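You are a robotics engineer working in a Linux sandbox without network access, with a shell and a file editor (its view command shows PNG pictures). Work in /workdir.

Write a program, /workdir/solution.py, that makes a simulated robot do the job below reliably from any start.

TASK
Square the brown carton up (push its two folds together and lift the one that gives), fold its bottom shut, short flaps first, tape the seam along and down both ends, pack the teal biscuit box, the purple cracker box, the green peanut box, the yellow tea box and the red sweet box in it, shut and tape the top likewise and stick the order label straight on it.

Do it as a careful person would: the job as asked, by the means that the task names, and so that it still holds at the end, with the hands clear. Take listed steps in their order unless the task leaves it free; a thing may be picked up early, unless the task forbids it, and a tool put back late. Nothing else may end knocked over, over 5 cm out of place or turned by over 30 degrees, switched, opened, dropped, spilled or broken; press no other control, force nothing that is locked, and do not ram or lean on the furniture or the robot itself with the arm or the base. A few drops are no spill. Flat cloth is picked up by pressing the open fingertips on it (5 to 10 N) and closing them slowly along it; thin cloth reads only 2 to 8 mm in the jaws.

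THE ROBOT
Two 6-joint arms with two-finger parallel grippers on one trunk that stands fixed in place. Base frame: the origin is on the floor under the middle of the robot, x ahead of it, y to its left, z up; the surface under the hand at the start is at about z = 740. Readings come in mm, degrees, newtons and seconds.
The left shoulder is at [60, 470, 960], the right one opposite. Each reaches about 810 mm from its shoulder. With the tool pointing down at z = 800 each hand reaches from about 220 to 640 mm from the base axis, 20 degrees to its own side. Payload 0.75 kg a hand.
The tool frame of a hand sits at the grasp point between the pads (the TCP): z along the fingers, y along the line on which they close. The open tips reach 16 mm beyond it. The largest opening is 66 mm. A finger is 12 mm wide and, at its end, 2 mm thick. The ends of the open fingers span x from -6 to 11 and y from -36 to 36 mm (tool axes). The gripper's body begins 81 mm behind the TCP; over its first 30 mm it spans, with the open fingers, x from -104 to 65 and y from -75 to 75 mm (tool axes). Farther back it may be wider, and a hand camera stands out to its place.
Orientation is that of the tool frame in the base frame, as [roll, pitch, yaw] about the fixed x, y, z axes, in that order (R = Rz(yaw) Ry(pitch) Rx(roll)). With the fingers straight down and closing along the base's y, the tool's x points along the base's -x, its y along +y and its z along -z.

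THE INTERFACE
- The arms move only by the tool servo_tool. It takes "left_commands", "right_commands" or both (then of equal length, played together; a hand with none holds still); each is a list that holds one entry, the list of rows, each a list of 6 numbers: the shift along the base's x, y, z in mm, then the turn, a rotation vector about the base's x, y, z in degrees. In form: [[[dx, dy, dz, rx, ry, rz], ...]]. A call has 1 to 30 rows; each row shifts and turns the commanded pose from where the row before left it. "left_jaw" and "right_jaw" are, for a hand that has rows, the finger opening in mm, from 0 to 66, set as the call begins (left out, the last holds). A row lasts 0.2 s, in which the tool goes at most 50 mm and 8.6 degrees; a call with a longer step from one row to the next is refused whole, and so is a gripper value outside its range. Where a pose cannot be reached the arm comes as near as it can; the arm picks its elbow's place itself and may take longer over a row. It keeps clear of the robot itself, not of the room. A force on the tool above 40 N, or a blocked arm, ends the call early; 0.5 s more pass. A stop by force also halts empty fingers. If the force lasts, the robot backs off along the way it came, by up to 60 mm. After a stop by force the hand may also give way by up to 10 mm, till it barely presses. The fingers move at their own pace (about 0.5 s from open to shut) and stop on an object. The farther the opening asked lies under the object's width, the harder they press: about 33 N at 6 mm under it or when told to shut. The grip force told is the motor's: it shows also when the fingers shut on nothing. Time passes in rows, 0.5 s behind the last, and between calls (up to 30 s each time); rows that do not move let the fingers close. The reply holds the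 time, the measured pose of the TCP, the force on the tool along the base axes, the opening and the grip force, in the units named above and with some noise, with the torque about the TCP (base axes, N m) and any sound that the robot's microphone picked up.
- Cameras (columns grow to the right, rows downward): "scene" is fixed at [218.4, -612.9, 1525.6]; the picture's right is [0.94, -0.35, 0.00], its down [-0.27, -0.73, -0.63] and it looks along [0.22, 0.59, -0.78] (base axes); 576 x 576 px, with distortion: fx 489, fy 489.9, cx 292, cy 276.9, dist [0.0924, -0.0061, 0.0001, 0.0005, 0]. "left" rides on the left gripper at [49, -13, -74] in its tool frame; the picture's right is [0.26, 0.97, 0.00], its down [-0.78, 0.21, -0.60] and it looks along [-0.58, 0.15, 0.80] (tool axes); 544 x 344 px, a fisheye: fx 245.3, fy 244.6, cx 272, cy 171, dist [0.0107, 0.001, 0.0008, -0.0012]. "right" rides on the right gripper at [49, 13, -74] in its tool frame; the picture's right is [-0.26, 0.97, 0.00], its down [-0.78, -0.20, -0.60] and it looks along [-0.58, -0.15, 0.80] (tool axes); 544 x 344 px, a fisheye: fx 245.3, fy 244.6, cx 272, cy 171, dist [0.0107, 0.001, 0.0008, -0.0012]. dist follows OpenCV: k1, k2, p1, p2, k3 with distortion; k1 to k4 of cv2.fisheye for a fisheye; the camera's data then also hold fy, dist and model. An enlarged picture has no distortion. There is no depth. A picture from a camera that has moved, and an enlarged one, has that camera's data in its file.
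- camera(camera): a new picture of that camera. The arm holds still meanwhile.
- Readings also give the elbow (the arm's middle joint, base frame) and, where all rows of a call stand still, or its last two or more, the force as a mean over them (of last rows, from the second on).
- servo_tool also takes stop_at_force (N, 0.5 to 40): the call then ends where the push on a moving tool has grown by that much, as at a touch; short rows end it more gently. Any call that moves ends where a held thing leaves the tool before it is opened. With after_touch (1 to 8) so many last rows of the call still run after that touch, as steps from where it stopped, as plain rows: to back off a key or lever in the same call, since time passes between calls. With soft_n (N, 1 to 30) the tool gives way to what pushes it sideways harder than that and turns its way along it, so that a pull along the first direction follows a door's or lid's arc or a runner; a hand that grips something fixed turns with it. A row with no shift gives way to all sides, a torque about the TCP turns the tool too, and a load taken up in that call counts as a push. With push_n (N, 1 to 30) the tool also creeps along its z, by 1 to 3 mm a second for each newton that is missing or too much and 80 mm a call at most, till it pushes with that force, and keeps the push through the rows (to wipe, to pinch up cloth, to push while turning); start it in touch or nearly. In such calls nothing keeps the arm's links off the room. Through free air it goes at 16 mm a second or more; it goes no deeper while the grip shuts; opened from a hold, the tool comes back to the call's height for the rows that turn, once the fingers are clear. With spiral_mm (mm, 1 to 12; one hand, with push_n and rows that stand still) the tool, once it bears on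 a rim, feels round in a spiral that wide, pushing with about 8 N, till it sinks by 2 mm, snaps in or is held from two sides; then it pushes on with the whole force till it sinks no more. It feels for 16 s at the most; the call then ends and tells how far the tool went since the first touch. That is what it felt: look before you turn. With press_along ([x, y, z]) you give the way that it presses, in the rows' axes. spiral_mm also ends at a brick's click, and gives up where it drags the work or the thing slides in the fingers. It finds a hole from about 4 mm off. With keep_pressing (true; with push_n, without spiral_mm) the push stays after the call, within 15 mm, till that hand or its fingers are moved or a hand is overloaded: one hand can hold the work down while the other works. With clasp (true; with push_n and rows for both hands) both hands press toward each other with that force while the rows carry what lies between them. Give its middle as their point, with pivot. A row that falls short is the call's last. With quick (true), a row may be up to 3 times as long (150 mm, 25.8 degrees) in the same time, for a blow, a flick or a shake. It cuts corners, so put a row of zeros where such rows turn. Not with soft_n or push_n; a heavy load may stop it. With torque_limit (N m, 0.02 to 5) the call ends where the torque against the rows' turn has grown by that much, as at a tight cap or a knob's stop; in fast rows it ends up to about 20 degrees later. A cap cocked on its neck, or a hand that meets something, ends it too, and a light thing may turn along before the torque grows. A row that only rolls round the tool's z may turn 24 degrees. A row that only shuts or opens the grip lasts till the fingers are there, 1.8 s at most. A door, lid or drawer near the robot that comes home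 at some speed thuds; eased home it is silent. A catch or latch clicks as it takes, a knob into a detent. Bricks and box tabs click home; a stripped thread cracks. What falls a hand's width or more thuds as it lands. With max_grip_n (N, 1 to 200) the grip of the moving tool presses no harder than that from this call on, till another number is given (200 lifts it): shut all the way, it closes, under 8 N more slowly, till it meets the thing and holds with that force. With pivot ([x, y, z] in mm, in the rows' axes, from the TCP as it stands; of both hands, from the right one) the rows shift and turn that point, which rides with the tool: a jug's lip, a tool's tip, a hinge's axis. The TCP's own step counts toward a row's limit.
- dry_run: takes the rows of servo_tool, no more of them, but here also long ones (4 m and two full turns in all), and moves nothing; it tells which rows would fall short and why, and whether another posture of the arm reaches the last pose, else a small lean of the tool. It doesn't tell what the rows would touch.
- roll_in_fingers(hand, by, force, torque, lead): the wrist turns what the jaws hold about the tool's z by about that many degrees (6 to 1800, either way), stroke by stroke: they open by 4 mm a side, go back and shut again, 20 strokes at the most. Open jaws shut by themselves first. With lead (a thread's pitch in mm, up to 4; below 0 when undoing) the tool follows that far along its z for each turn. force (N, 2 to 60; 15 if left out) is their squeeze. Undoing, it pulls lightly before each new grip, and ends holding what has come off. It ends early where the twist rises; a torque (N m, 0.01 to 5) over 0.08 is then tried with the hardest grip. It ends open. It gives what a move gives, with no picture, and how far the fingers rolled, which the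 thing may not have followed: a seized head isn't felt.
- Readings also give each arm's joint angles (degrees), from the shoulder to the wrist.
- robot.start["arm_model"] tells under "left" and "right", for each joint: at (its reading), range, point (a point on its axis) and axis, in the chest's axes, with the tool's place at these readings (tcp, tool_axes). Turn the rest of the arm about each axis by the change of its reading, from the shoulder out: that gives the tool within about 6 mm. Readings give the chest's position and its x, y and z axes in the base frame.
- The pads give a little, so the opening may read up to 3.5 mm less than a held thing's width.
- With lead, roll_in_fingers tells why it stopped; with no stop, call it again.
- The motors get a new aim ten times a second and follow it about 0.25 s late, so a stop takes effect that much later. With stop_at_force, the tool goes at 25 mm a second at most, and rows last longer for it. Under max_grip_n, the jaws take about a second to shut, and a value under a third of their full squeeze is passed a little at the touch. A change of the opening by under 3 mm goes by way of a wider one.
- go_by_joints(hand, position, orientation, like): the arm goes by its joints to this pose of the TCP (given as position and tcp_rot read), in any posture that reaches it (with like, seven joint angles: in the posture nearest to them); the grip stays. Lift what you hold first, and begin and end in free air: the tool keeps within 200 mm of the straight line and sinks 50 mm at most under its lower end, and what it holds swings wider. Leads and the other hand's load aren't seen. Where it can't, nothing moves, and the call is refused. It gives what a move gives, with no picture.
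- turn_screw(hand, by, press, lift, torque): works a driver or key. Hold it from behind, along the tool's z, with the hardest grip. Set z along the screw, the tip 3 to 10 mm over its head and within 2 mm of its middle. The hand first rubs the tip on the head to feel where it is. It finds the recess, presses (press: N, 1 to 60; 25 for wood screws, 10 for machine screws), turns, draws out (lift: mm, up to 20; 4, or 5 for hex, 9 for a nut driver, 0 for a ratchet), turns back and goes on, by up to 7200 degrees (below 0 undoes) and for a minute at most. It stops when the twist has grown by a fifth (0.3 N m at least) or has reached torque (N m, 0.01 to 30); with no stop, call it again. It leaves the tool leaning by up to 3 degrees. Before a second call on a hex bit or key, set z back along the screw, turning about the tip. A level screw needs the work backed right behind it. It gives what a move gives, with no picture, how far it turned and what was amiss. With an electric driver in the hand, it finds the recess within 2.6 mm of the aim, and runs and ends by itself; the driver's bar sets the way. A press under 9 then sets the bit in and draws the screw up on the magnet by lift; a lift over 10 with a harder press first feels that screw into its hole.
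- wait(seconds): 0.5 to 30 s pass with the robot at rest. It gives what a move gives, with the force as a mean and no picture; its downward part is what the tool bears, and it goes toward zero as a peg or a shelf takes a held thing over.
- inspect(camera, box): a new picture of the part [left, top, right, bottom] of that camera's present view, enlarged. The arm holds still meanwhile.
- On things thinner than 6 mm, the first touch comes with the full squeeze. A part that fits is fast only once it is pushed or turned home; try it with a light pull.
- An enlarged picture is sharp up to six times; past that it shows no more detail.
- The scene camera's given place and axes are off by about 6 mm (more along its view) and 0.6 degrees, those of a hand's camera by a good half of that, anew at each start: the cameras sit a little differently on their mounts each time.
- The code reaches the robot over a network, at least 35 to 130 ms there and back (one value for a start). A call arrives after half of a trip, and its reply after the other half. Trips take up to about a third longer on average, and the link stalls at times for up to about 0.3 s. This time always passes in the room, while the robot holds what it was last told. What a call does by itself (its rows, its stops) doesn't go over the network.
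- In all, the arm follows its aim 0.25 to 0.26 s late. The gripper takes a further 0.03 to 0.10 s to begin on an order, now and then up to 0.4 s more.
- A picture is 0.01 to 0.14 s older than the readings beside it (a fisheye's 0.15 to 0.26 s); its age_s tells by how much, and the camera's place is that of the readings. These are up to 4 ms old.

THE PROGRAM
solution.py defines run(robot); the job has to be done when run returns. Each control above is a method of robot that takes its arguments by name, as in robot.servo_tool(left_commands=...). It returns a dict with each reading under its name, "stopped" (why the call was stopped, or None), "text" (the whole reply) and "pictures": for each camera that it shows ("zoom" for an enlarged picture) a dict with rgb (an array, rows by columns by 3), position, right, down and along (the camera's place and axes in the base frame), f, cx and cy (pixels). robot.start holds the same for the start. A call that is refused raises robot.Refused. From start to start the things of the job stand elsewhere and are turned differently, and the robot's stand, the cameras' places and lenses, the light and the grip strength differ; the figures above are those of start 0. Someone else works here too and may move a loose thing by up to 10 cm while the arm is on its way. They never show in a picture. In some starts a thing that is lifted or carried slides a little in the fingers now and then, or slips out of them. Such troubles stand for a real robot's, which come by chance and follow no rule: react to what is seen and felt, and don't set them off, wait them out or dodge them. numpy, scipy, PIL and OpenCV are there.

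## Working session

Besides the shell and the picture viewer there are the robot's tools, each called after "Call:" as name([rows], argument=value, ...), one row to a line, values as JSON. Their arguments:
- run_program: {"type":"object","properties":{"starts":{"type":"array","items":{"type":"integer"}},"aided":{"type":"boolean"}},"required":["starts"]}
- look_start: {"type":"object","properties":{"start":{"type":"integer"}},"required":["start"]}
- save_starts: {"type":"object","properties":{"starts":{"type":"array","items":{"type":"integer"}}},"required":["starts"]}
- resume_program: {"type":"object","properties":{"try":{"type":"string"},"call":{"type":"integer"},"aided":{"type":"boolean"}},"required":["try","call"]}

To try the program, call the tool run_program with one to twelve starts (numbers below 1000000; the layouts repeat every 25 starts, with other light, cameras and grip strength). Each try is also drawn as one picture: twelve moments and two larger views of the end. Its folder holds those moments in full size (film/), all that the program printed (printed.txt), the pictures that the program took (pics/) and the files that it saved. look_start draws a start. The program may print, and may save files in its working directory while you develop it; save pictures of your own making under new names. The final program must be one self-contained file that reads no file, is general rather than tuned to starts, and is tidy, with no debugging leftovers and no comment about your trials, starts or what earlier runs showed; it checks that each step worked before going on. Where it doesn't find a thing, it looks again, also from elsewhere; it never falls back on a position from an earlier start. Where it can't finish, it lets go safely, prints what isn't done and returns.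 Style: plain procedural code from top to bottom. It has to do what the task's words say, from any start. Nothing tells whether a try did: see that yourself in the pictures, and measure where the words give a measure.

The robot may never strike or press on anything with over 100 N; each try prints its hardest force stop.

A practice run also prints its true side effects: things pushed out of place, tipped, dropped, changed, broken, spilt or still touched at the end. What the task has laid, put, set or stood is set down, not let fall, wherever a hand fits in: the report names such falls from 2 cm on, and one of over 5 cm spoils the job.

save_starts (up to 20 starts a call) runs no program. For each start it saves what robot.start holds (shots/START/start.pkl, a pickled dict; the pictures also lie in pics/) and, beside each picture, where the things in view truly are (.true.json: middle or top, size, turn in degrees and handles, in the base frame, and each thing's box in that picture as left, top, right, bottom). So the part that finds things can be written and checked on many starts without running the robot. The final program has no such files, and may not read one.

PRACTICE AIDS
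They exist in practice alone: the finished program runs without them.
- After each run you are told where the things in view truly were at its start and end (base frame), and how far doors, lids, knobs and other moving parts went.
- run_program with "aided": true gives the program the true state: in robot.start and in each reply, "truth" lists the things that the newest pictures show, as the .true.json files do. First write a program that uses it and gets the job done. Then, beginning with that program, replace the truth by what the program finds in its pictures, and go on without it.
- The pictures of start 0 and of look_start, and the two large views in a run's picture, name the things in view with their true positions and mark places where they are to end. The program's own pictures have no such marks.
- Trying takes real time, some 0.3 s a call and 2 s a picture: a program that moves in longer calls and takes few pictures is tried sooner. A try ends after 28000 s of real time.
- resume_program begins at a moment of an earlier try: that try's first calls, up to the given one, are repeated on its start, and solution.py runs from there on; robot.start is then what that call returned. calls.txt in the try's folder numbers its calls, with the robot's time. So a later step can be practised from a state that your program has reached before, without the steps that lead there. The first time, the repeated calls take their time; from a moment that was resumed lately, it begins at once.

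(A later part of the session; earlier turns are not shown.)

```bash
cd /workdir; ls; wc -l src/*.py dev/*.py tools/*.py exp/*.py
```

```text
cal
dev
exp
log2.pkl
pics
runs
shots
solution.py
src
start0
tools
view
  195 src/00_base.py
  171 src/10_robot.py
  194 src/20_calib.py
  323 dev/lib.py
   24 dev/sol.py
   97 dev/tail.py
    5 tools/build.py
    5 tools/last.py
   18 tools/layouts.py
   45 tools/mock.py
   36 tools/mock2.py
   15 tools/montage.py
   16 tools/trace.py
   16 exp/common.py
   16 exp/gun1.py
    8 exp/handpic.py
   23 exp/long1.py
    9 exp/survey.py
   39 exp/tape1.py
   33 exp/tape2.py
    9 exp/tape3.py
   23 exp/tape4.py
   31 exp/tape5.py
   37 exp/tape6.py
   35 exp/tape7.py
 1423 total
```

```bash
cd /workdir; cat src/00_base.py src/10_robot.py
```

```text
"""Erects a carton, tapes its bottom, packs five boxes, tapes its top and labels it.

Units are mm, degrees and newtons. A pose is a 4x4 matrix in the base frame.
"""
import itertools
import math
from types import SimpleNamespace

import cv2
import numpy as np
from scipy.sparse import coo_matrix
from scipy.sparse.csgraph import connected_components
from scipy.spatial import cKDTree
from scipy.spatial.transform import Rotation

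TABLE = 740.0
ARMS = ("left", "right")
MIRROR = {"left": -1.0, "right": 1.0}
SHOULDER = {"left": np.array([60.0, 470, 960]), "right": np.array([60.0, -470, 960])}
UPPER_ARM, FOREARM, HAND, ELBOW_OFFSET = 305.94, 300.0, 199.7, 11.31
JOINT_LOW = np.array([-175, -104, ELBOW_OFFSET, -175, -105, -175.0])
JOINT_HIGH = np.array([175, 70, 178, 175, 112, 175.0])
STIFFNESS = np.array([62, 220, 230, 60, 100, 20.0])  # N m per radian
SAG = np.array([0, 0.15, 0.15, 0.68, 0.43, 0])  # degrees per N m of the arm's own weight
FRICTION = np.array([0.18, 0.5, 0.42, 0.25, 0.2, 0.25])  # degrees of lag
LOAD_FRICTION = np.array([0, 0.04, 0, 0, 0, 0])  # degrees of lag per N m
FINGERTIP = np.array([2.5, 0, 16])
UP = np.array([0, 0, 1.0])
EMPTY = SimpleNamespace(weight=0, centre=np.zeros(3), contact=FINGERTIP)  # the load of an empty hand

S = SimpleNamespace()  # what the program knows about the robot and the things


class Trouble(Exception):
    """A step did not work out."""


# ---------------------------------------------------------------- geometry

def vec(*values):
    return np.array(values, float)


def unit(v):
    v = np.asarray(v, float)
    return v / np.linalg.norm(v, axis=-1, keepdims=True)


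def norm(v):
    return np.linalg.norm(v, axis=-1)


def sin(angle):
    return math.sin(math.radians(angle))


def cos(angle):
    return math.cos(math.radians(angle))


def wrap(angle, period=360):
    return (angle + period / 2) % period - period / 2


def heading(v):
    return math.degrees(math.atan2(v[1], v[0]))


def rx(a):
    return np.array([[1, 0, 0], [0, cos(a), -sin(a)], [0, sin(a), cos(a)]])


def ry(a):
    return np.array([[cos(a), 0, sin(a)], [0, 1, 0], [-sin(a), 0, cos(a)]])


def rz(a):
    return np.array([[cos(a), -sin(a), 0], [sin(a), cos(a), 0], [0, 0, 1]])


def rotation(rotvec):
    return cv2.Rodrigues(np.radians(np.asarray(rotvec, float)))[0]


def rotvec(R):
    return Rotation.from_matrix(R).as_rotvec(degrees=True)


def pose(p=(0, 0, 0), R=np.eye(3)):
    T = np.eye(4)
    T[:3, :3], T[:3, 3] = R, p
    return T


def inverse(T):
    return pose(-T[:3, :3].T @ T[:3, 3], T[:3, :3].T)


def apply(T, points):
    return np.asarray(points, float) @ T[:3, :3].T + T[:3, 3]


def shifted(T, v):
    return pose(T[:3, 3] + v, T[:3, :3])


def about(point, R):
    """The turn R about a point."""
    return pose(point - R @ np.asarray(point, float), R)


def frame(z, y):
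    x = unit(np.cross(y, z))
    return np.column_stack([x, np.cross(unit(z), x), unit(z)])


def difference(T0, T1):
    return np.r_[T1[:3, 3] - T0[:3, 3], rotvec(T1[:3, :3] @ T0[:3, :3].T)]


def stepped(T, step):
    return pose(T[:3, 3] + step[:3], rotation(step[3:]) @ T[:3, :3])


def aim(towards, tilt, roll=0):
    """Fingers leaning by tilt from straight down; at roll 0 they close level, camera underneath."""
    return rz(towards) @ ry(-tilt) @ np.diag([-1.0, 1, -1]) @ rz(roll)


def tip(point, R, local=FINGERTIP):
    """The tool pose that has the middle between the fingertips, or another point of the hand, at this point."""
    return pose(point - R @ local, R)


# ---------------------------------------------------------------- kinematics

def chain(arm, q):
    """The tool pose, and a point on each joint's axis with that axis."""
    s = MIRROR[arm]
    R1 = rz(s * q[0])
    R2 = R1 @ ry(q[1])
    R3 = R2 @ ry(q[2])
    R4 = R3 @ rz(s * q[3])
    R6 = R4 @ ry(q[4]) @ rz(s * q[5])
    elbow = SHOULDER[arm] + R2 @ vec(60, 0, 300)
    wrist = elbow + R3[:, 2] * FOREARM
    points = np.array([SHOULDER[arm], SHOULDER[arm], elbow, wrist, wrist, wrist])
    axes = np.array([s * UP, R1[:, 1], R1[:, 1], s * R3[:, 2], R4[:, 1], s * R6[:, 2]])
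    return pose(wrist + R6[:, 2] * HAND, R6), points, axes


def forward(arm, q):
    return chain(arm, q)[0]


def solutions(arm, T):
    """The joint angles for a tool pose, with the wrist bent either way."""
    s = MIRROR[arm]
    w = T[:3, 3] - T[:3, 2] * HAND - SHOULDER[arm]
    c = (w @ w - UPPER_ARM ** 2 - FOREARM ** 2) / (2 * UPPER_ARM * FOREARM)
    if abs(c) > 1:
        return []
    bend = math.degrees(math.acos(c))
    lean = heading((w[2], math.hypot(w[0], w[1]))) - heading((UPPER_ARM + FOREARM * c, FOREARM * sin(bend)))
    M = (rz(heading(w)) @ ry(lean + bend)).T @ T[:3, :3]
    q4, q6 = heading(M[:, 2]), heading((-M[2, 0], M[2, 1]))
    q5 = math.degrees(math.acos(min(1, max(-1, M[2, 2]))))
    base = (s * heading(w), lean - ELBOW_OFFSET, bend + ELBOW_OFFSET)
    return [vec(*base, s * q4, q5, s * q6), vec(*base, s * wrap(q4 + 180), -q5, s * wrap(q6 + 180))]


def nearest(arm, T, q):
    """The joint angles for a tool pose that follow on from q, or None."""
    options = [q + wrap(k - q) for k in solutions(arm, T)]
    return min(options, key=lambda k: np.abs(k - q).sum(), default=None)


def margin(q):
    """How far the joints are from their limits."""
    return min((q - JOINT_LOW).min(), (JOINT_HIGH - q).min())


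def torques(arm, q, force, local):
    """The joint torques (N m) with which a point of the hand presses with this force."""
    T, points, axes = chain(arm, q)
    return (np.cross(apply(T, local) - points, force) * axes).sum(1) / 1000


def weight_torques(arm, q):
    T, points, axes = chain(arm, q)
    shoulder, elbow, wrist = points[1:4]
    masses = ((7.8, shoulder + 0.7 * (elbow - shoulder), 2), (7.4, elbow + 0.55 * (wrist - elbow), 3),
              (7.6, apply(T, (-7, 0, -104)), 6))
    return sum((np.cross(at - points, UP * newtons) * axes).sum(1) * (np.arange(6) < joints)
               for newtons, at, joints in masses) / 1000


# ---------------------------------------------------------------- moving the soft arms

def call(name, **arguments):
    reply = getattr(S.robot, name)(**arguments)
    if "left_position" in reply:
        S.reading = reply
    return reply


def read_pose(arm):
    R = Rotation.from_euler("xyz", S.reading[arm + "_tcp_rot"], degrees=True).as_matrix()
    return pose(S.reading[arm + "_position"], R)


def read_joints(arm):
    return np.delete(np.array(S.reading[arm + "_joint angles"], float), 2)


def where(arm):
    """Where the tool truly is."""
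    q = read_joints(arm)
    return forward(arm, q + S.offset[arm]) @ inverse(forward(arm, q)) @ read_pose(arm)


def goal(arm):
    """Where the tool was last sent, without the lead that makes it press."""
    return forward(arm, S.q[arm])


def opening(arm):
    return S.reading[arm + "_gripper_width"]


def felt(arm):
    return np.array(S.reading[arm + "_contact_force"], float)


def restart_from_reading(arm):
    S.command[arm] = read_pose(arm)
    S.q[arm] = read_joints(arm) + S.offset[arm]
    S.force[arm] = np.zeros(3)
    S.trim[arm] = np.zeros(6)


def fix_command(arm):
    """Makes the robot's command equal to the one that is kept here. Only in free air."""
    T = S.command[arm]
    call("go_by_joints", hand=arm, position=T[:3, 3].tolist(), like=list(S.reading[arm + "_joint angles"]),
         orientation=Rotation.from_matrix(T[:3, :3]).as_euler("xyz", degrees=True).tolist())


def take_over(robot):
    """Sets both arms' commands to known poses."""
    S.robot, S.reading = robot, robot.start
    S.offset, S.mount, S.trim, S.slack = ({arm: np.zeros(6) for arm in ARMS} for _ in range(4))
    S.load = dict.fromkeys(ARMS, EMPTY)
    S.command, S.q, S.force = {}, {}, {}
    S.scene_error = np.zeros(6)
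    for arm in ARMS:
        restart_from_reading(arm)
    for arm in ARMS:
        fix_command(arm)


def pressing(target, force):
    """A waypoint at which the hand presses on the work with this force."""
    return target, np.asarray(force, float)


def spell_out(starts, paths, speed, turn):
    """Rows of (joint angles, force) for each arm. Poses are joined by straight lines, joint angles evenly."""
    rows = {arm: [starts[arm]] for arm in paths}
    for k in range(max(map(len, paths.values()))):
        legs, count = {}, 1
        for arm, path in paths.items():
            point = path[min(k, len(path) - 1)]
            target, force = point if isinstance(point, tuple) else (point, np.zeros(3))
            q0, force0 = rows[arm][-1]
            T0 = forward(arm, q0)
            if target.ndim == 1:
                way = [forward(arm, q0 + (target - q0) * t) for t in np.linspace(0, 1, 9)]
                steps = 8 * np.array([difference(a, b) for a, b in zip(way, way[1:])])
                size = max(norm(steps[:, :3]).max() / speed, norm(steps[:, 3:]).max() / turn,
                           np.abs(target - q0).max() / (1.5 * turn))
                step = target - q0
            else:
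                step = difference(T0, target)
                size = max(norm(step[:3]) / speed, norm(step[3:]) / turn)
            count = max(count, math.ceil(size - 1e-6), math.ceil(norm(force - force0) / 6))
            legs[arm] = target.ndim, q0, T0, step, force0, force
        for arm, (kind, q0, T0, step, force0, force) in legs.items():
            for t in np.arange(1, count + 1) / count:
                q = q0 + step * t if kind == 1 else nearest(arm, stepped(T0, step * t), rows[arm][-1][0])
                if q is None:
                    raise Trouble(f"the {arm} arm does not reach")
                rows[arm].append((q, force0 + (force - force0) * t))
    return rows


def servo_pose(arm, q, force, slack, trim):
    """The command that brings the arm to q against its weight, its friction and the work."""
    load = S.load[arm]
    weight = weight_torques(arm, q)
    work = torques(arm, q, force, load.contact) + torques(arm, q, UP * load.weight, load.centre)
    lead = SAG * weight + np.degrees(work / STIFFNESS) + (FRICTION + LOAD_FRICTION * np.abs(weight)) * slack
    return forward(arm, q - S.offset[arm] + trim + lead)


def move(left=None, right=None, speed=36, turn=7, jaws=None, hold=0, **limits):
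    """Runs the arms through their waypoints together. Tells why it was stopped, if it was."""
    paths = {arm: path if isinstance(path, list) else [path]
             for arm, path in zip(ARMS, (left, right)) if path is not None}
    rows = spell_out({arm: (S.q[arm], S.force[arm]) for arm in paths}, paths, speed, turn)
    plan, last = [], {arm: (S.command[arm], S.slack[arm], S.trim[arm]) for arm in paths}
    for k in range(1, len(next(iter(rows.values())))):
        now = {}
        for arm in paths:
            q, force = rows[arm][k]
            change = q - rows[arm][k - 1][0]
            slack = np.clip(last[arm][1] + change / 0.25, -1, 1)
            trim = last[arm][2] * np.exp(-np.abs(change) / 15)
            now[arm] = servo_pose(arm, q, force, slack, trim), slack, trim
        steps = {arm: difference(last[arm][0], now[arm][0]) for arm in paths}
        parts = max(1, *(math.ceil(max(norm(s[:3]) / 49, norm(s[3:]) / 8.5)) for s in steps.values()))
        plan += [{arm: (steps[arm] / parts, *now[arm], *rows[arm][k]) for arm in paths}] * parts
        last = now
    plan += [{arm: (np.zeros(6), *plan[-1][arm][1:]) for arm in paths}] * hold
    for first in range(0, len(plan), 30):
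        batch = plan[first:first + 30]
        arguments = {arm + "_commands": [[row[arm][0].tolist() for row in batch]] for arm in paths}
        arguments.update({arm + "_jaw": float(width) for arm, width in (jaws or {}).items()})
        for arm in paths:
            for row in batch:
                S.command[arm] = stepped(S.command[arm], row[arm][0])
            S.slack[arm], S.trim[arm], S.q[arm], S.force[arm] = batch[-1][arm][2:]
        reply = call("servo_tool", **arguments, **limits)
        if reply["stopped"] or "out of reach" in reply["text"]:
            for arm in paths:
                restart_from_reading(arm)
            return reply["stopped"] or "out of reach"
    return None


def go(arm, path, jaw=None, **options):
    return move(**{arm: path}, jaws=None if jaw is None else {arm: jaw}, **options)


def settle(*arms, within=2.0):
    """Trims the commands till the hands, in free air, truly are where they were sent."""
    for _ in range(3):
        off = [arm for arm in arms if norm(where(arm)[:3, 3] - goal(arm)[:3, 3]) > within]
        if not off:
            return
        for arm in off:
            reached = nearest(arm, where(arm), S.q[arm])
            error = S.q[arm] - (read_joints(arm) + S.offset[arm] if reached is None or abs(reached[4]) < 15 else reached)
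            error[np.abs(error) < (0.08, 0.08, 0.1, 0.25, 0.25, 0.4)] = 0
            reverses = error * S.slack[arm] < 0
            S.trim[arm] = S.trim[arm] + error * np.where(reverses, 0.5, 1)
            S.slack[arm] = np.where(error == 0, S.slack[arm], np.sign(error))
        move(**{arm: pressing(S.q[arm], S.force[arm]) for arm in off})


def posture(arm, T):
    """The joint angles for a tool pose that keep farthest from the limits."""
    options = sorted(solutions(arm, T), key=lambda q: abs(q[3]) + 0.5 * abs(q[5]) + 1000 * (margin(q) < 2))
    if not options or margin(options[0]) < 2:
        raise Trouble(f"the {arm} arm does not reach")
    return options[0]
```

```bash
cd /workdir; cat src/20_calib.py dev/tail.py exp/handpic.py exp/common.py
```

```text
# ---------------------------------------------------------------- cameras and their calibration

SURVEY = np.array([[29, 32, 60, 0, 86, 91], [79, 9, 124, -77, 73, 161], [56, -9, 141, -53, 79, 38],
                   [67, -4, 126, -80, 66, -12], [27, 29, 72, 32, 82, -8], [10, 37, 66, 59, 88, -140],
                   [-19, -21, 148, 75, 54, -38]], float)
PARK = vec(5, -48, 136, 0, 72, 0)
TEXTURED_PLANES = ((pose((0, 0, 770)), (250, 760, -700, 420)),
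                   (pose((810, 0, 850), frame((-0.87, 0, 0.49), (0, 1, 0))), (-130, 160, -900, 400)))
OPEN_FINGERS = ([(0, 116), (55, 124), (196, 94), (198, 132), (144, 242), (114, 320), (130, 344), (0, 344)],
                [(349, 132), (332, 160), (351, 260), (356, 344), (544, 344), (534, 236), (505, 216), (470, 214)])


def true_camera(view, offset, mount, scene_error):
    if view.camera == "scene":
        return stepped(view.given, scene_error)
    arm = view.camera
    local = inverse(forward(arm, view.q)) @ view.given
    return forward(arm, view.q + offset[arm]) @ stepped(local, mount[arm])


def as_view(camera, picture):
    u, _, vt = np.linalg.svd(np.column_stack([picture[k] for k in ("right", "down", "along")]))
    view = SimpleNamespace(camera=camera, rgb=np.ascontiguousarray(picture["rgb"]),
                           given=pose(picture["position"], u @ vt), model=picture.get("model"),
                           dist=picture.get("dist"), centre=vec(picture["cx"], picture["cy"]),
                           focal=vec(picture["f"], picture.get("fy", picture["f"])),
                           q=None if camera == "scene" else read_joints(camera))
    view.pose = true_camera(view, S.offset, S.mount, S.scene_error)
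    view.free = np.ones(view.rgb.shape[:2], np.uint8)
    if view.model == "fisheye":
        free = cv2.circle(0 * view.free, (272, 171), 266, 1, -1)
        cv2.fillPoly(free, [np.array(finger) for finger in OPEN_FINGERS], 0)
        view.free = free if camera == "left" else free[:, ::-1].copy()
    return view


def look(camera):
    return as_view(camera, call("camera", camera=camera)["pictures"][camera])


def distortion(view, r):
    """The factor by which the lens stretches the radius r."""
    if not view.model:
        return 1 + 0 * r
    k = view.dist if view.model == "fisheye" else (view.dist[0], view.dist[1], view.dist[4], 0)
    r2 = r * r
    return 1 + r2 * (k[0] + r2 * (k[1] + r2 * (k[2] + r2 * k[3])))


def project(view, points):
    """Picture coordinates; pixel (0, 0) has its middle at (0, 0)."""
    p = (np.asarray(points, float) - view.pose[:3, 3]) @ view.pose[:3, :3]
    across = np.hypot(p[..., 0], p[..., 1]) + 1e-9
    r = np.minimum(np.arctan2(across, p[..., 2]), 1.5)
    if view.model != "fisheye":
        r = np.tan(np.minimum(r, 1.1))
    return p[..., :2] * (r * distortion(view, r) / across)[..., None] * view.focal + view.centre - 0.5


def local_rays(view, pixels):
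    p = (np.asarray(pixels, float) + 0.5 - view.centre) / view.focal
    seen = r = norm(p) + 1e-9
    for _ in range(6):
        r = seen / distortion(view, r)
    angle = r if view.model == "fisheye" else np.arctan(r)
    return np.concatenate([p * (np.sin(angle) / seen)[..., None], np.cos(angle)[..., None]], -1)


def rays(view, pixels):
    return local_rays(view, pixels) @ view.pose[:3, :3].T


def sample(image, pixels, smooth=cv2.INTER_LINEAR):
    """The image's values at these places; zero outside it."""
    flat = pixels.reshape(-1, 2).astype(np.float32)
    padded = np.vstack([flat, np.zeros((1024 - len(flat) % 1024, 2), np.float32)]).reshape(-1, 1024, 2)
    values = cv2.remap(image, padded, None, smooth).reshape(-1, *image.shape[2:])
    return values[:len(flat)].reshape(*pixels.shape[:-1], *image.shape[2:])


def plane_features(view, plane, extent, step=1.2):
    """Keypoints of the picture as it would look from straight above the plane."""
    x, y = np.meshgrid(np.arange(extent[0], extent[1], step), np.arange(extent[3], extent[2], -step))
    points = apply(plane, np.dstack([x, y, 0 * x]))
    pixels = project(view, points)
    flat = sample(cv2.cvtColor(view.rgb, cv2.COLOR_RGB2GRAY), pixels, cv2.INTER_CUBIC)
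    usable = sample(view.free, pixels, cv2.INTER_NEAREST) * (unit(view.pose[:3, 3] - points) @ plane[:3, 2] > 0.3)
    sift = cv2.SIFT_create(1200, contrastThreshold=0.02)
    keys, marks = sift.detectAndCompute(flat, cv2.erode(usable, np.ones((7, 7))))
    if marks is None:
        keys, marks = [], np.zeros((0, 128), np.float32)
    at = (np.array([k.pt for k in keys]).reshape(-1, 2) - 0.25) * step
    points = apply(plane, np.column_stack([extent[0] + at[:, 0], extent[3] - at[:, 1], 0 * at[:, 0]]))
    return SimpleNamespace(points=points, rays=local_rays(view, project(view, points)),
                           marks=np.sqrt(marks / marks.sum(1, keepdims=True)), turns=vec(*[k.angle for k in keys]))


def matched_points(views, features, strict):
    """Points seen in three or more views: for each sighting its view, its point's number, its ray and its place."""
    first = np.cumsum([0] + [len(f.points) for f in features])
    links = [np.zeros((0, 2), int)]
    for (i, a), (j, b) in itertools.combinations(enumerate(features), 2):
        if min(len(a.points), len(b.points)) < 5:
            continue
        alike = a.marks @ b.marks.T
        alike[norm(a.points[:, None] - b.points) > (60 if strict else 130)] = 0
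        alike[np.abs(wrap(a.turns[:, None] - b.turns)) > 25] = 0
        if strict:
            A, B = views[i].pose, views[j].pose
            planes = unit(np.cross(A[:3, 3] - B[:3, 3], a.rays @ A[:3, :3].T))
            alike[np.abs(planes @ B[:3, :3] @ b.rays.T) > 0.015] = 0
        partner, (second, best) = alike.argmax(1), np.partition(alike, -2, axis=1)[:, -2:].T
        good = (alike.argmax(0)[partner] == np.arange(len(partner))) & (1 - best < 0.5 * (1 - np.maximum(second, 0.8)))
        if good.sum() >= 4:
            links.append(np.column_stack([first[i] + np.flatnonzero(good), first[j] + partner[good]]))
    links = np.vstack(links)
    label = connected_components(coo_matrix((np.ones(len(links)), links.T), shape=(first[-1],) * 2), False)[1]
    kept = np.flatnonzero(np.bincount(label)[label] >= 3)
    return (np.searchsorted(first, kept, "right") - 1, label[kept],
            np.vstack([f.rays for f in features])[kept], np.vstack([f.points for f in features])[kept])


def adjust(views, bundle, heights=None):
    """Fits joint offsets, camera mounts and points to the sightings. Returns the sightings' errors in pixels."""
    def cameras(x, among):
        return [true_camera(v, dict(zip(ARMS, (x[:6], x[6:12]))), dict(zip(ARMS, (x[12:18], x[18:24]))), x[24:])
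                for v in among]

    spread = np.r_[[1, 1, 1, 3, 3, 3] * 2, [2.5, 2.5, 2.5, 0.3, 0.3, 0.3] * 2, [8, 8, 8, 0.6, 0.6, 0.6]] / 2
    x = np.concatenate([*S.offset.values(), *S.mount.values(), S.scene_error])
    view_of, point_of, points = bundle.view, bundle.point, bundle.points
    side = unit(np.cross(bundle.rays, (0, 1, 0)))
    sides = np.stack([side, np.cross(bundle.rays, side)], 1) * 245
    for n in range(18):
        poses = np.array(cameras(x, views))
        moves = np.array([[difference(a, b) * 100 for a, b in zip(poses, cameras(x + 0.01 * e, views))]
                          for e in np.eye(30)]).transpose(1, 2, 0)
        axes = np.einsum("nij,nkj->nki", poses[view_of, :3, :3], sides)
        line = points[point_of] - poses[view_of, :3, 3]
        miss = np.einsum("nki,ni->nk", axes, unit(line))
        weight = (1 + (norm(miss) / max(0.7, 20 * 0.6 ** n)) ** 2) ** (-0.5 if n < 7 else -1)
        by_point = (axes - miss[..., None] * unit(line)[:, None]) * (weight / norm(line))[:, None, None]
        by_turn = np.radians(np.cross(axes, unit(line)[:, None])) * weight[:, None, None]
        by_x = np.concatenate([-by_point, by_turn], 2) @ moves[view_of]
        errors = miss * weight[:, None]
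        own, mixed = np.tile(np.eye(3) * 1e-5, (len(points), 1, 1)), np.zeros((len(points), 3, 30))
        pull = np.zeros((len(points), 3))
        np.add.at(own, point_of, by_point.transpose(0, 2, 1) @ by_point)
        np.add.at(mixed, point_of, by_point.transpose(0, 2, 1) @ by_x)
        np.add.at(pull, point_of, np.einsum("nki,nk->ni", by_point, errors))
        if heights is not None:
            known = heights > 0
            own[known, 2, 2] += 0.5
            pull[known, 2] += 0.5 * (points[known, 2] - heights[known])
        own = np.linalg.inv(own)
        flat = by_x.reshape(-1, 30)
        normal = flat.T @ flat + np.diag(spread ** -2.0) - mixed.reshape(-1, 30).T @ (own @ mixed).reshape(-1, 30)
        slope = flat.T @ errors.ravel() + x / spread ** 2 - np.einsum("nij,ni->j", own @ mixed, pull)
        step = -np.linalg.solve(normal, slope)
        x = x + step
        points -= np.einsum("nij,nj->ni", own, pull + mixed @ step)
    S.offset, S.mount, S.scene_error = dict(zip(ARMS, (x[:6], x[6:12]))), dict(zip(ARMS, (x[12:18], x[18:24]))), x[24:]
    for view, T in zip(views, cameras(x, views)):
        view.pose = T
    return norm(miss)


def calibrate(views):
    """Finds the joints' zero errors and the cameras' true places from what the views have in common."""
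    features = [[plane_features(view, *plane) for view in views] for plane in TEXTURED_PLANES]
    for strict in (False, True):
        found = [matched_points(views, of_plane, strict) for of_plane in features]
        labels = np.concatenate([2 * f[1] + k for k, f in enumerate(found)])
        view_of, _, directions, places = (np.concatenate(part) for part in zip(*found))
        point_of = np.unique(labels, return_inverse=True)[1]
        if len(point_of) < 200:
            raise Trouble("the pictures have too little in common to calibrate the arms")
        points = np.array([np.median(places[point_of == k], 0) for k in range(point_of.max() + 1)])
        bundle = SimpleNamespace(view=view_of, point=point_of, rays=directions, points=points)
        bundle.errors = adjust(views, bundle)
    return bundle


def survey():
    """Pictures of the table from both hands in very different postures, and from the fixed camera."""
    views = []
    for q in SURVEY:
        if move(q, q, speed=45, turn=8, jaws=dict.fromkeys(ARMS, 66), hold=1):
            raise Trouble("an arm was stopped while looking round")
        views += [look(arm) for arm in ARMS]
    move(PARK, PARK, speed=45, turn=8)
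    return views + [look("scene")]


# ======== dev tail
import atexit, pickle, glob, copy, sys
np.set_printoptions(precision=1, suppress=True, linewidth=200)
LOG = []
TRUTH = {}
MOCK = [False]
_call = call
def snapshot(): return copy.deepcopy({k: v for k, v in vars(S).items() if k not in ('robot', 'views', 'bundle')})
def note(r):
    if 'truth' in r:
        TRUTH.clear(); TRUTH.update({t['name'].replace('brown carton ', ''): t for t in r['truth']})
def call(name, **kw):
    r = _call(name, **kw); note(r); LOG.append((name, kw, r, snapshot()))
    if r.get('stopped'): print(f'  [{len(LOG)}] STOP', r['stopped'])
    return r
def save_log():
    if not MOCK[0] and hasattr(S, 'robot'): pickle.dump((FIRST[0] or S.robot.start, LOG), open('log2.pkl', 'wb'))
FIRST = [None]
atexit.register(save_log)
def resume(robot, run, n):
    st, log = pickle.load(open(logfile(run), 'rb'))
    FIRST[0] = st; LOG[:] = log[:n]; vars(S).update(copy.deepcopy(log[n - 1][3])); S.robot = robot
    for e in LOG: note(e[2])
    vars(S).setdefault('load', dict.fromkeys(ARMS, EMPTY))
    if log[n - 1][2].get('stopped'):
        for a in ARMS:
            if a + '_commands' in log[n - 1][1]: restart_from_reading(a)
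    if MOCK[0]: robot.sync(S, LOG)
def show(tag='', arms=ARMS, W=np.eye(4)):
    if MOCK[0]: return
    o = f"[{len(LOG)}] {tag}"
    for a in arms:
        T = where(a); Wi = inverse(W); p = apply(Wi, apply(T, FINGERTIP)); g = apply(Wi, apply(goal(a), FINGERTIP))
        o += f" |{a[0].upper()} {p.round().astype(int)} e{(p - g).round().astype(int)} r{norm(difference(goal(a), T)[3:]):.0f} F{(Wi[:3, :3] @ felt(a)).round().astype(int)} w{opening(a):.0f}"
    for l in S.reading['text'].split('\n'):
        if not l.startswith(('time_s', 'left_', 'right_', 'chest', 'left joints', 'right joints', 'stops so far', 'stopped')) and l.strip(): o += ' >>' + l[:160]
    print(o)

def logfile(run, name='log2.pkl'): return (glob.glob(f'/workdir/runs/{run}/{name}') or sorted(glob.glob(f'/workdir/runs/{run}*/{name}')))[0]
def resume_old(robot, run, n):
    st, log = pickle.load(open(logfile(run, 'log.pkl'), 'rb'))
    vars(S).update(pickle.load(open(logfile('044_start2'), 'rb'))[1][-1][3]); S.robot = robot; FIRST[0] = st
    for name, kw, r, cmd in log[:n]:
        note(r)
        if 'left_position' in r: S.reading = r
    for a in ARMS: restart_from_reading(a)
    S.command = {a: log[n - 1][3][a].copy() for a in ARMS}
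    LOG[:] = [(name, kw, r, snapshot()) for name, kw, r, cmd in log[:n]]
    if MOCK[0]: robot.sync(S, LOG)
KP = {'brown carton': (0, 0, -76.75), 'back wall': (0, 0, 76.75), 'left wall': (0, 111.75, 0), 'right wall': (0, -111.75, 0)}
for _e, _s in (('bottom', -1), ('top', 1)):
    KP.update({f'front {_e} flap': (_s * 55.5, 0, -76.75), f'back {_e} flap': (_s * 55.5, 0, 76.75), f'left {_e} flap': (_s * 51.5, 111.75, 0), f'right {_e} flap': (_s * 51.5, -111.75, 0)})
def carton_truth():
    """x: towards the top end, y: towards the left wall, z: towards the back wall"""
    a = np.array([KP[k] for k in TRUTH if k in KP], float); b = np.array([v['pivot'] if 'flap' in k else v['centre'] for k, v in TRUTH.items() if k in KP], float)
    R = Rotation.align_vectors(b - b.mean(0), a - a.mean(0))[0].as_matrix()
    return pose(b.mean(0) - R @ a.mean(0), R)
def work(K):
    u = K[:3, 1] * vec(1, 1, 0); u = unit(u if u[1] > 0 else -u)
    return pose(vec(K[0, 3], K[1, 3], 740), rz(heading(u)))
def kshow():
    K = carton_truth()
    if not MOCK[0]:
        print(f'  K{len(LOG)}', K[:3, 3].round(), 'up', round(-K[2, 0], 2), 'h', round(heading(K[:3, 1])), ' '.join(f"{''.join(w[0] for w in k.split()) if 'wall' in k else k.split()[0][:2]+k.split()[1][0].upper()}={v['now']:.0f}" for k, v in sorted(TRUTH.items()) if 'now' in v and ('wall' in k and k[0] == 'b' or 'flap' in k and abs(v['now']) > 2.5)))
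    return K
SCENE = []
def zoom(p, size=400):
    if not SCENE:
        st = FIRST[0] or S.robot.start; SCENE.append(as_view('scene', st['pictures']['scene']))
    v = SCENE[0]; v.pose = stepped(v.given, S.scene_error)
    uv = project(v, p); h = min(size / 2 * v.focal[0] / norm(np.asarray(p) - v.pose[:3, 3]), 287)
    u, w = np.clip(uv, h, 576 - h)
    return as_view('scene', call('inspect', camera='scene', box=[int(u - h), int(w - h), int(u + h), int(w + h)])['pictures']['zoom'])
WORLD = []
def check_rows(n, seq, jaw):
    sys.path.insert(0, '/workdir/dev'); import lib
    T = {a: [forward(a, q + S.offset[a]) for q in seq[a]] for a in ARMS}
    for a in ARMS:
        if WORLD and len(T[a]) > 1:
            c = [lib.clear(lib.handpts(U, jaw[a], 40), WORLD) for U in T[a]]
            if min(c) < 8: print(f'   call {n} {a} clearance {min(c):.0f} at row {np.argmin(c)}/{len(c) - 1}')
    def pts(a, U): return np.vstack([lib.handpts(U, jaw[a], 0)] + ([apply(U @ inverse(S.grasp), GUNPTS)] if a == 'right' and 'grasp' in vars(S) else []))
    g = min(lib.gap(*[pts(a, T[a][min(i, len(T[a]) - 1)]) for a in ARMS]) for i in range(max(map(len, T.values()))))
    if g < 20: print(f'   call {n} hands gap {g:.0f}')
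def world(W, base, short=(0, 0), long=(0, 0)):
    sys.path.insert(0, '/workdir/dev'); import lib
    WORLD[:] = lib.panels(W, base, short, long)
def gun_truth():
    t = TRUTH['red tape gun']; c = vec(*t['centre']); v = c - vec(*t['handles'][0]); y = where('right')[:3, 1]
    if 'grasp' in vars(S): y = y * np.sign(S.grasp[1, 1])
    x = unit(v - y * (v @ y))
    return pose(c, np.column_stack([x, y, np.cross(x, y)]))
def gshow():
    if MOCK[0] or 'red tape gun' not in TRUTH: return S.grasp
    G = inverse(gun_truth()) @ where('right'); print('  tool in gun', G[:3, 3], 'beta', round(heading((-G[2, 2], G[0, 2]))), {k: v for k, v in TRUTH['red tape gun'].items() if k in ('yaw', 'tilt')}); return G
def run(robot):
    st, log = getlog('044_start3'); resume(robot, '044_start3', len(log))
    cam = stepped(as_view('scene', st['pictures']['scene']).given, S.scene_error)[:3, 3]
    p = vec(480, -520, 1000); d = unit(cam - p - UP * 100)
    z = unit(np.cross(d, np.cross(-UP, d)))
    for y, jaw in ((-d, 50), (np.cross(z, d), 50), (np.cross(d, z), 0)):
        T = pose(p, frame(z, y)); go('right', posture('right', T), jaw=jaw, hold=3); zoom(apply(T, (0, 0, -95)), 300)
def getlog(run): return pickle.load(open(logfile(run),'rb'))
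ROLLER = vec(141.5, -50.5, 0)
def gunpose(W, u, z, phi, v=0):
    R = W[:3, :3] @ ry(-phi) @ np.column_stack([(0, 0, -1), (-1, 0, 0), (0, 1, 0)])
    return pose(apply(W, (u, v, z)) - R @ ROLLER, R)
def carry(G, F=(0, 0, 0)): return pressing(G @ S.grasp, F)
def load_gun(): S.load['right'] = SimpleNamespace(weight=5.5, centre=apply(inverse(S.grasp), (20, 0, 0)), contact=apply(inverse(S.grasp), ROLLER))
def rshow(tag, W):
    if MOCK[0]: return
    G = where('right') @ inverse(S.grasp); L = inverse(W) @ G
    print(f'[{len(LOG)}]', tag, 'roller', apply(L, ROLLER).round(), 'phi', round(heading((-L[2, 0], L[0, 0]))), 'axis', L[:3, 2].round(2).tolist(), 'F', (felt('right') @ W[:3, :3]).round(), ' '.join('>>' + l[:150] for l in S.reading['text'].split('\n') if l.strip() and not l.startswith(('time_s', 'left', 'right', 'chest', 'stop'))))
GUNPTS = np.array([(35.5 + 54 * cos(a), 8.5 + 54 * sin(a), z) for a in range(0, 360, 20) for z in (-29, 0, 25)] + [(141.5 + 12 * cos(a), -50.5 + 12 * sin(a), z) for a in range(0, 360, 45) for z in (-29, 0, 25)] + [(x, y, z) for x in range(-153, -30, 20) for y in (-32, -10) for z in (-15, 15)])
def sweep(path):
    sys.path.insert(0, '/workdir/dev'); import lib
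    rows = spell_out({'right': (S.q['right'], np.zeros(3))}, {'right': path}, 30, 6)['right']
    P = [apply(forward('right', r[0]) @ inverse(S.grasp), GUNPTS) for r in rows]
    print('sweep', [round(lib.clear(p, WORLD)) for p in P], np.vstack(P).min(0), np.vstack(P).max(0))
```

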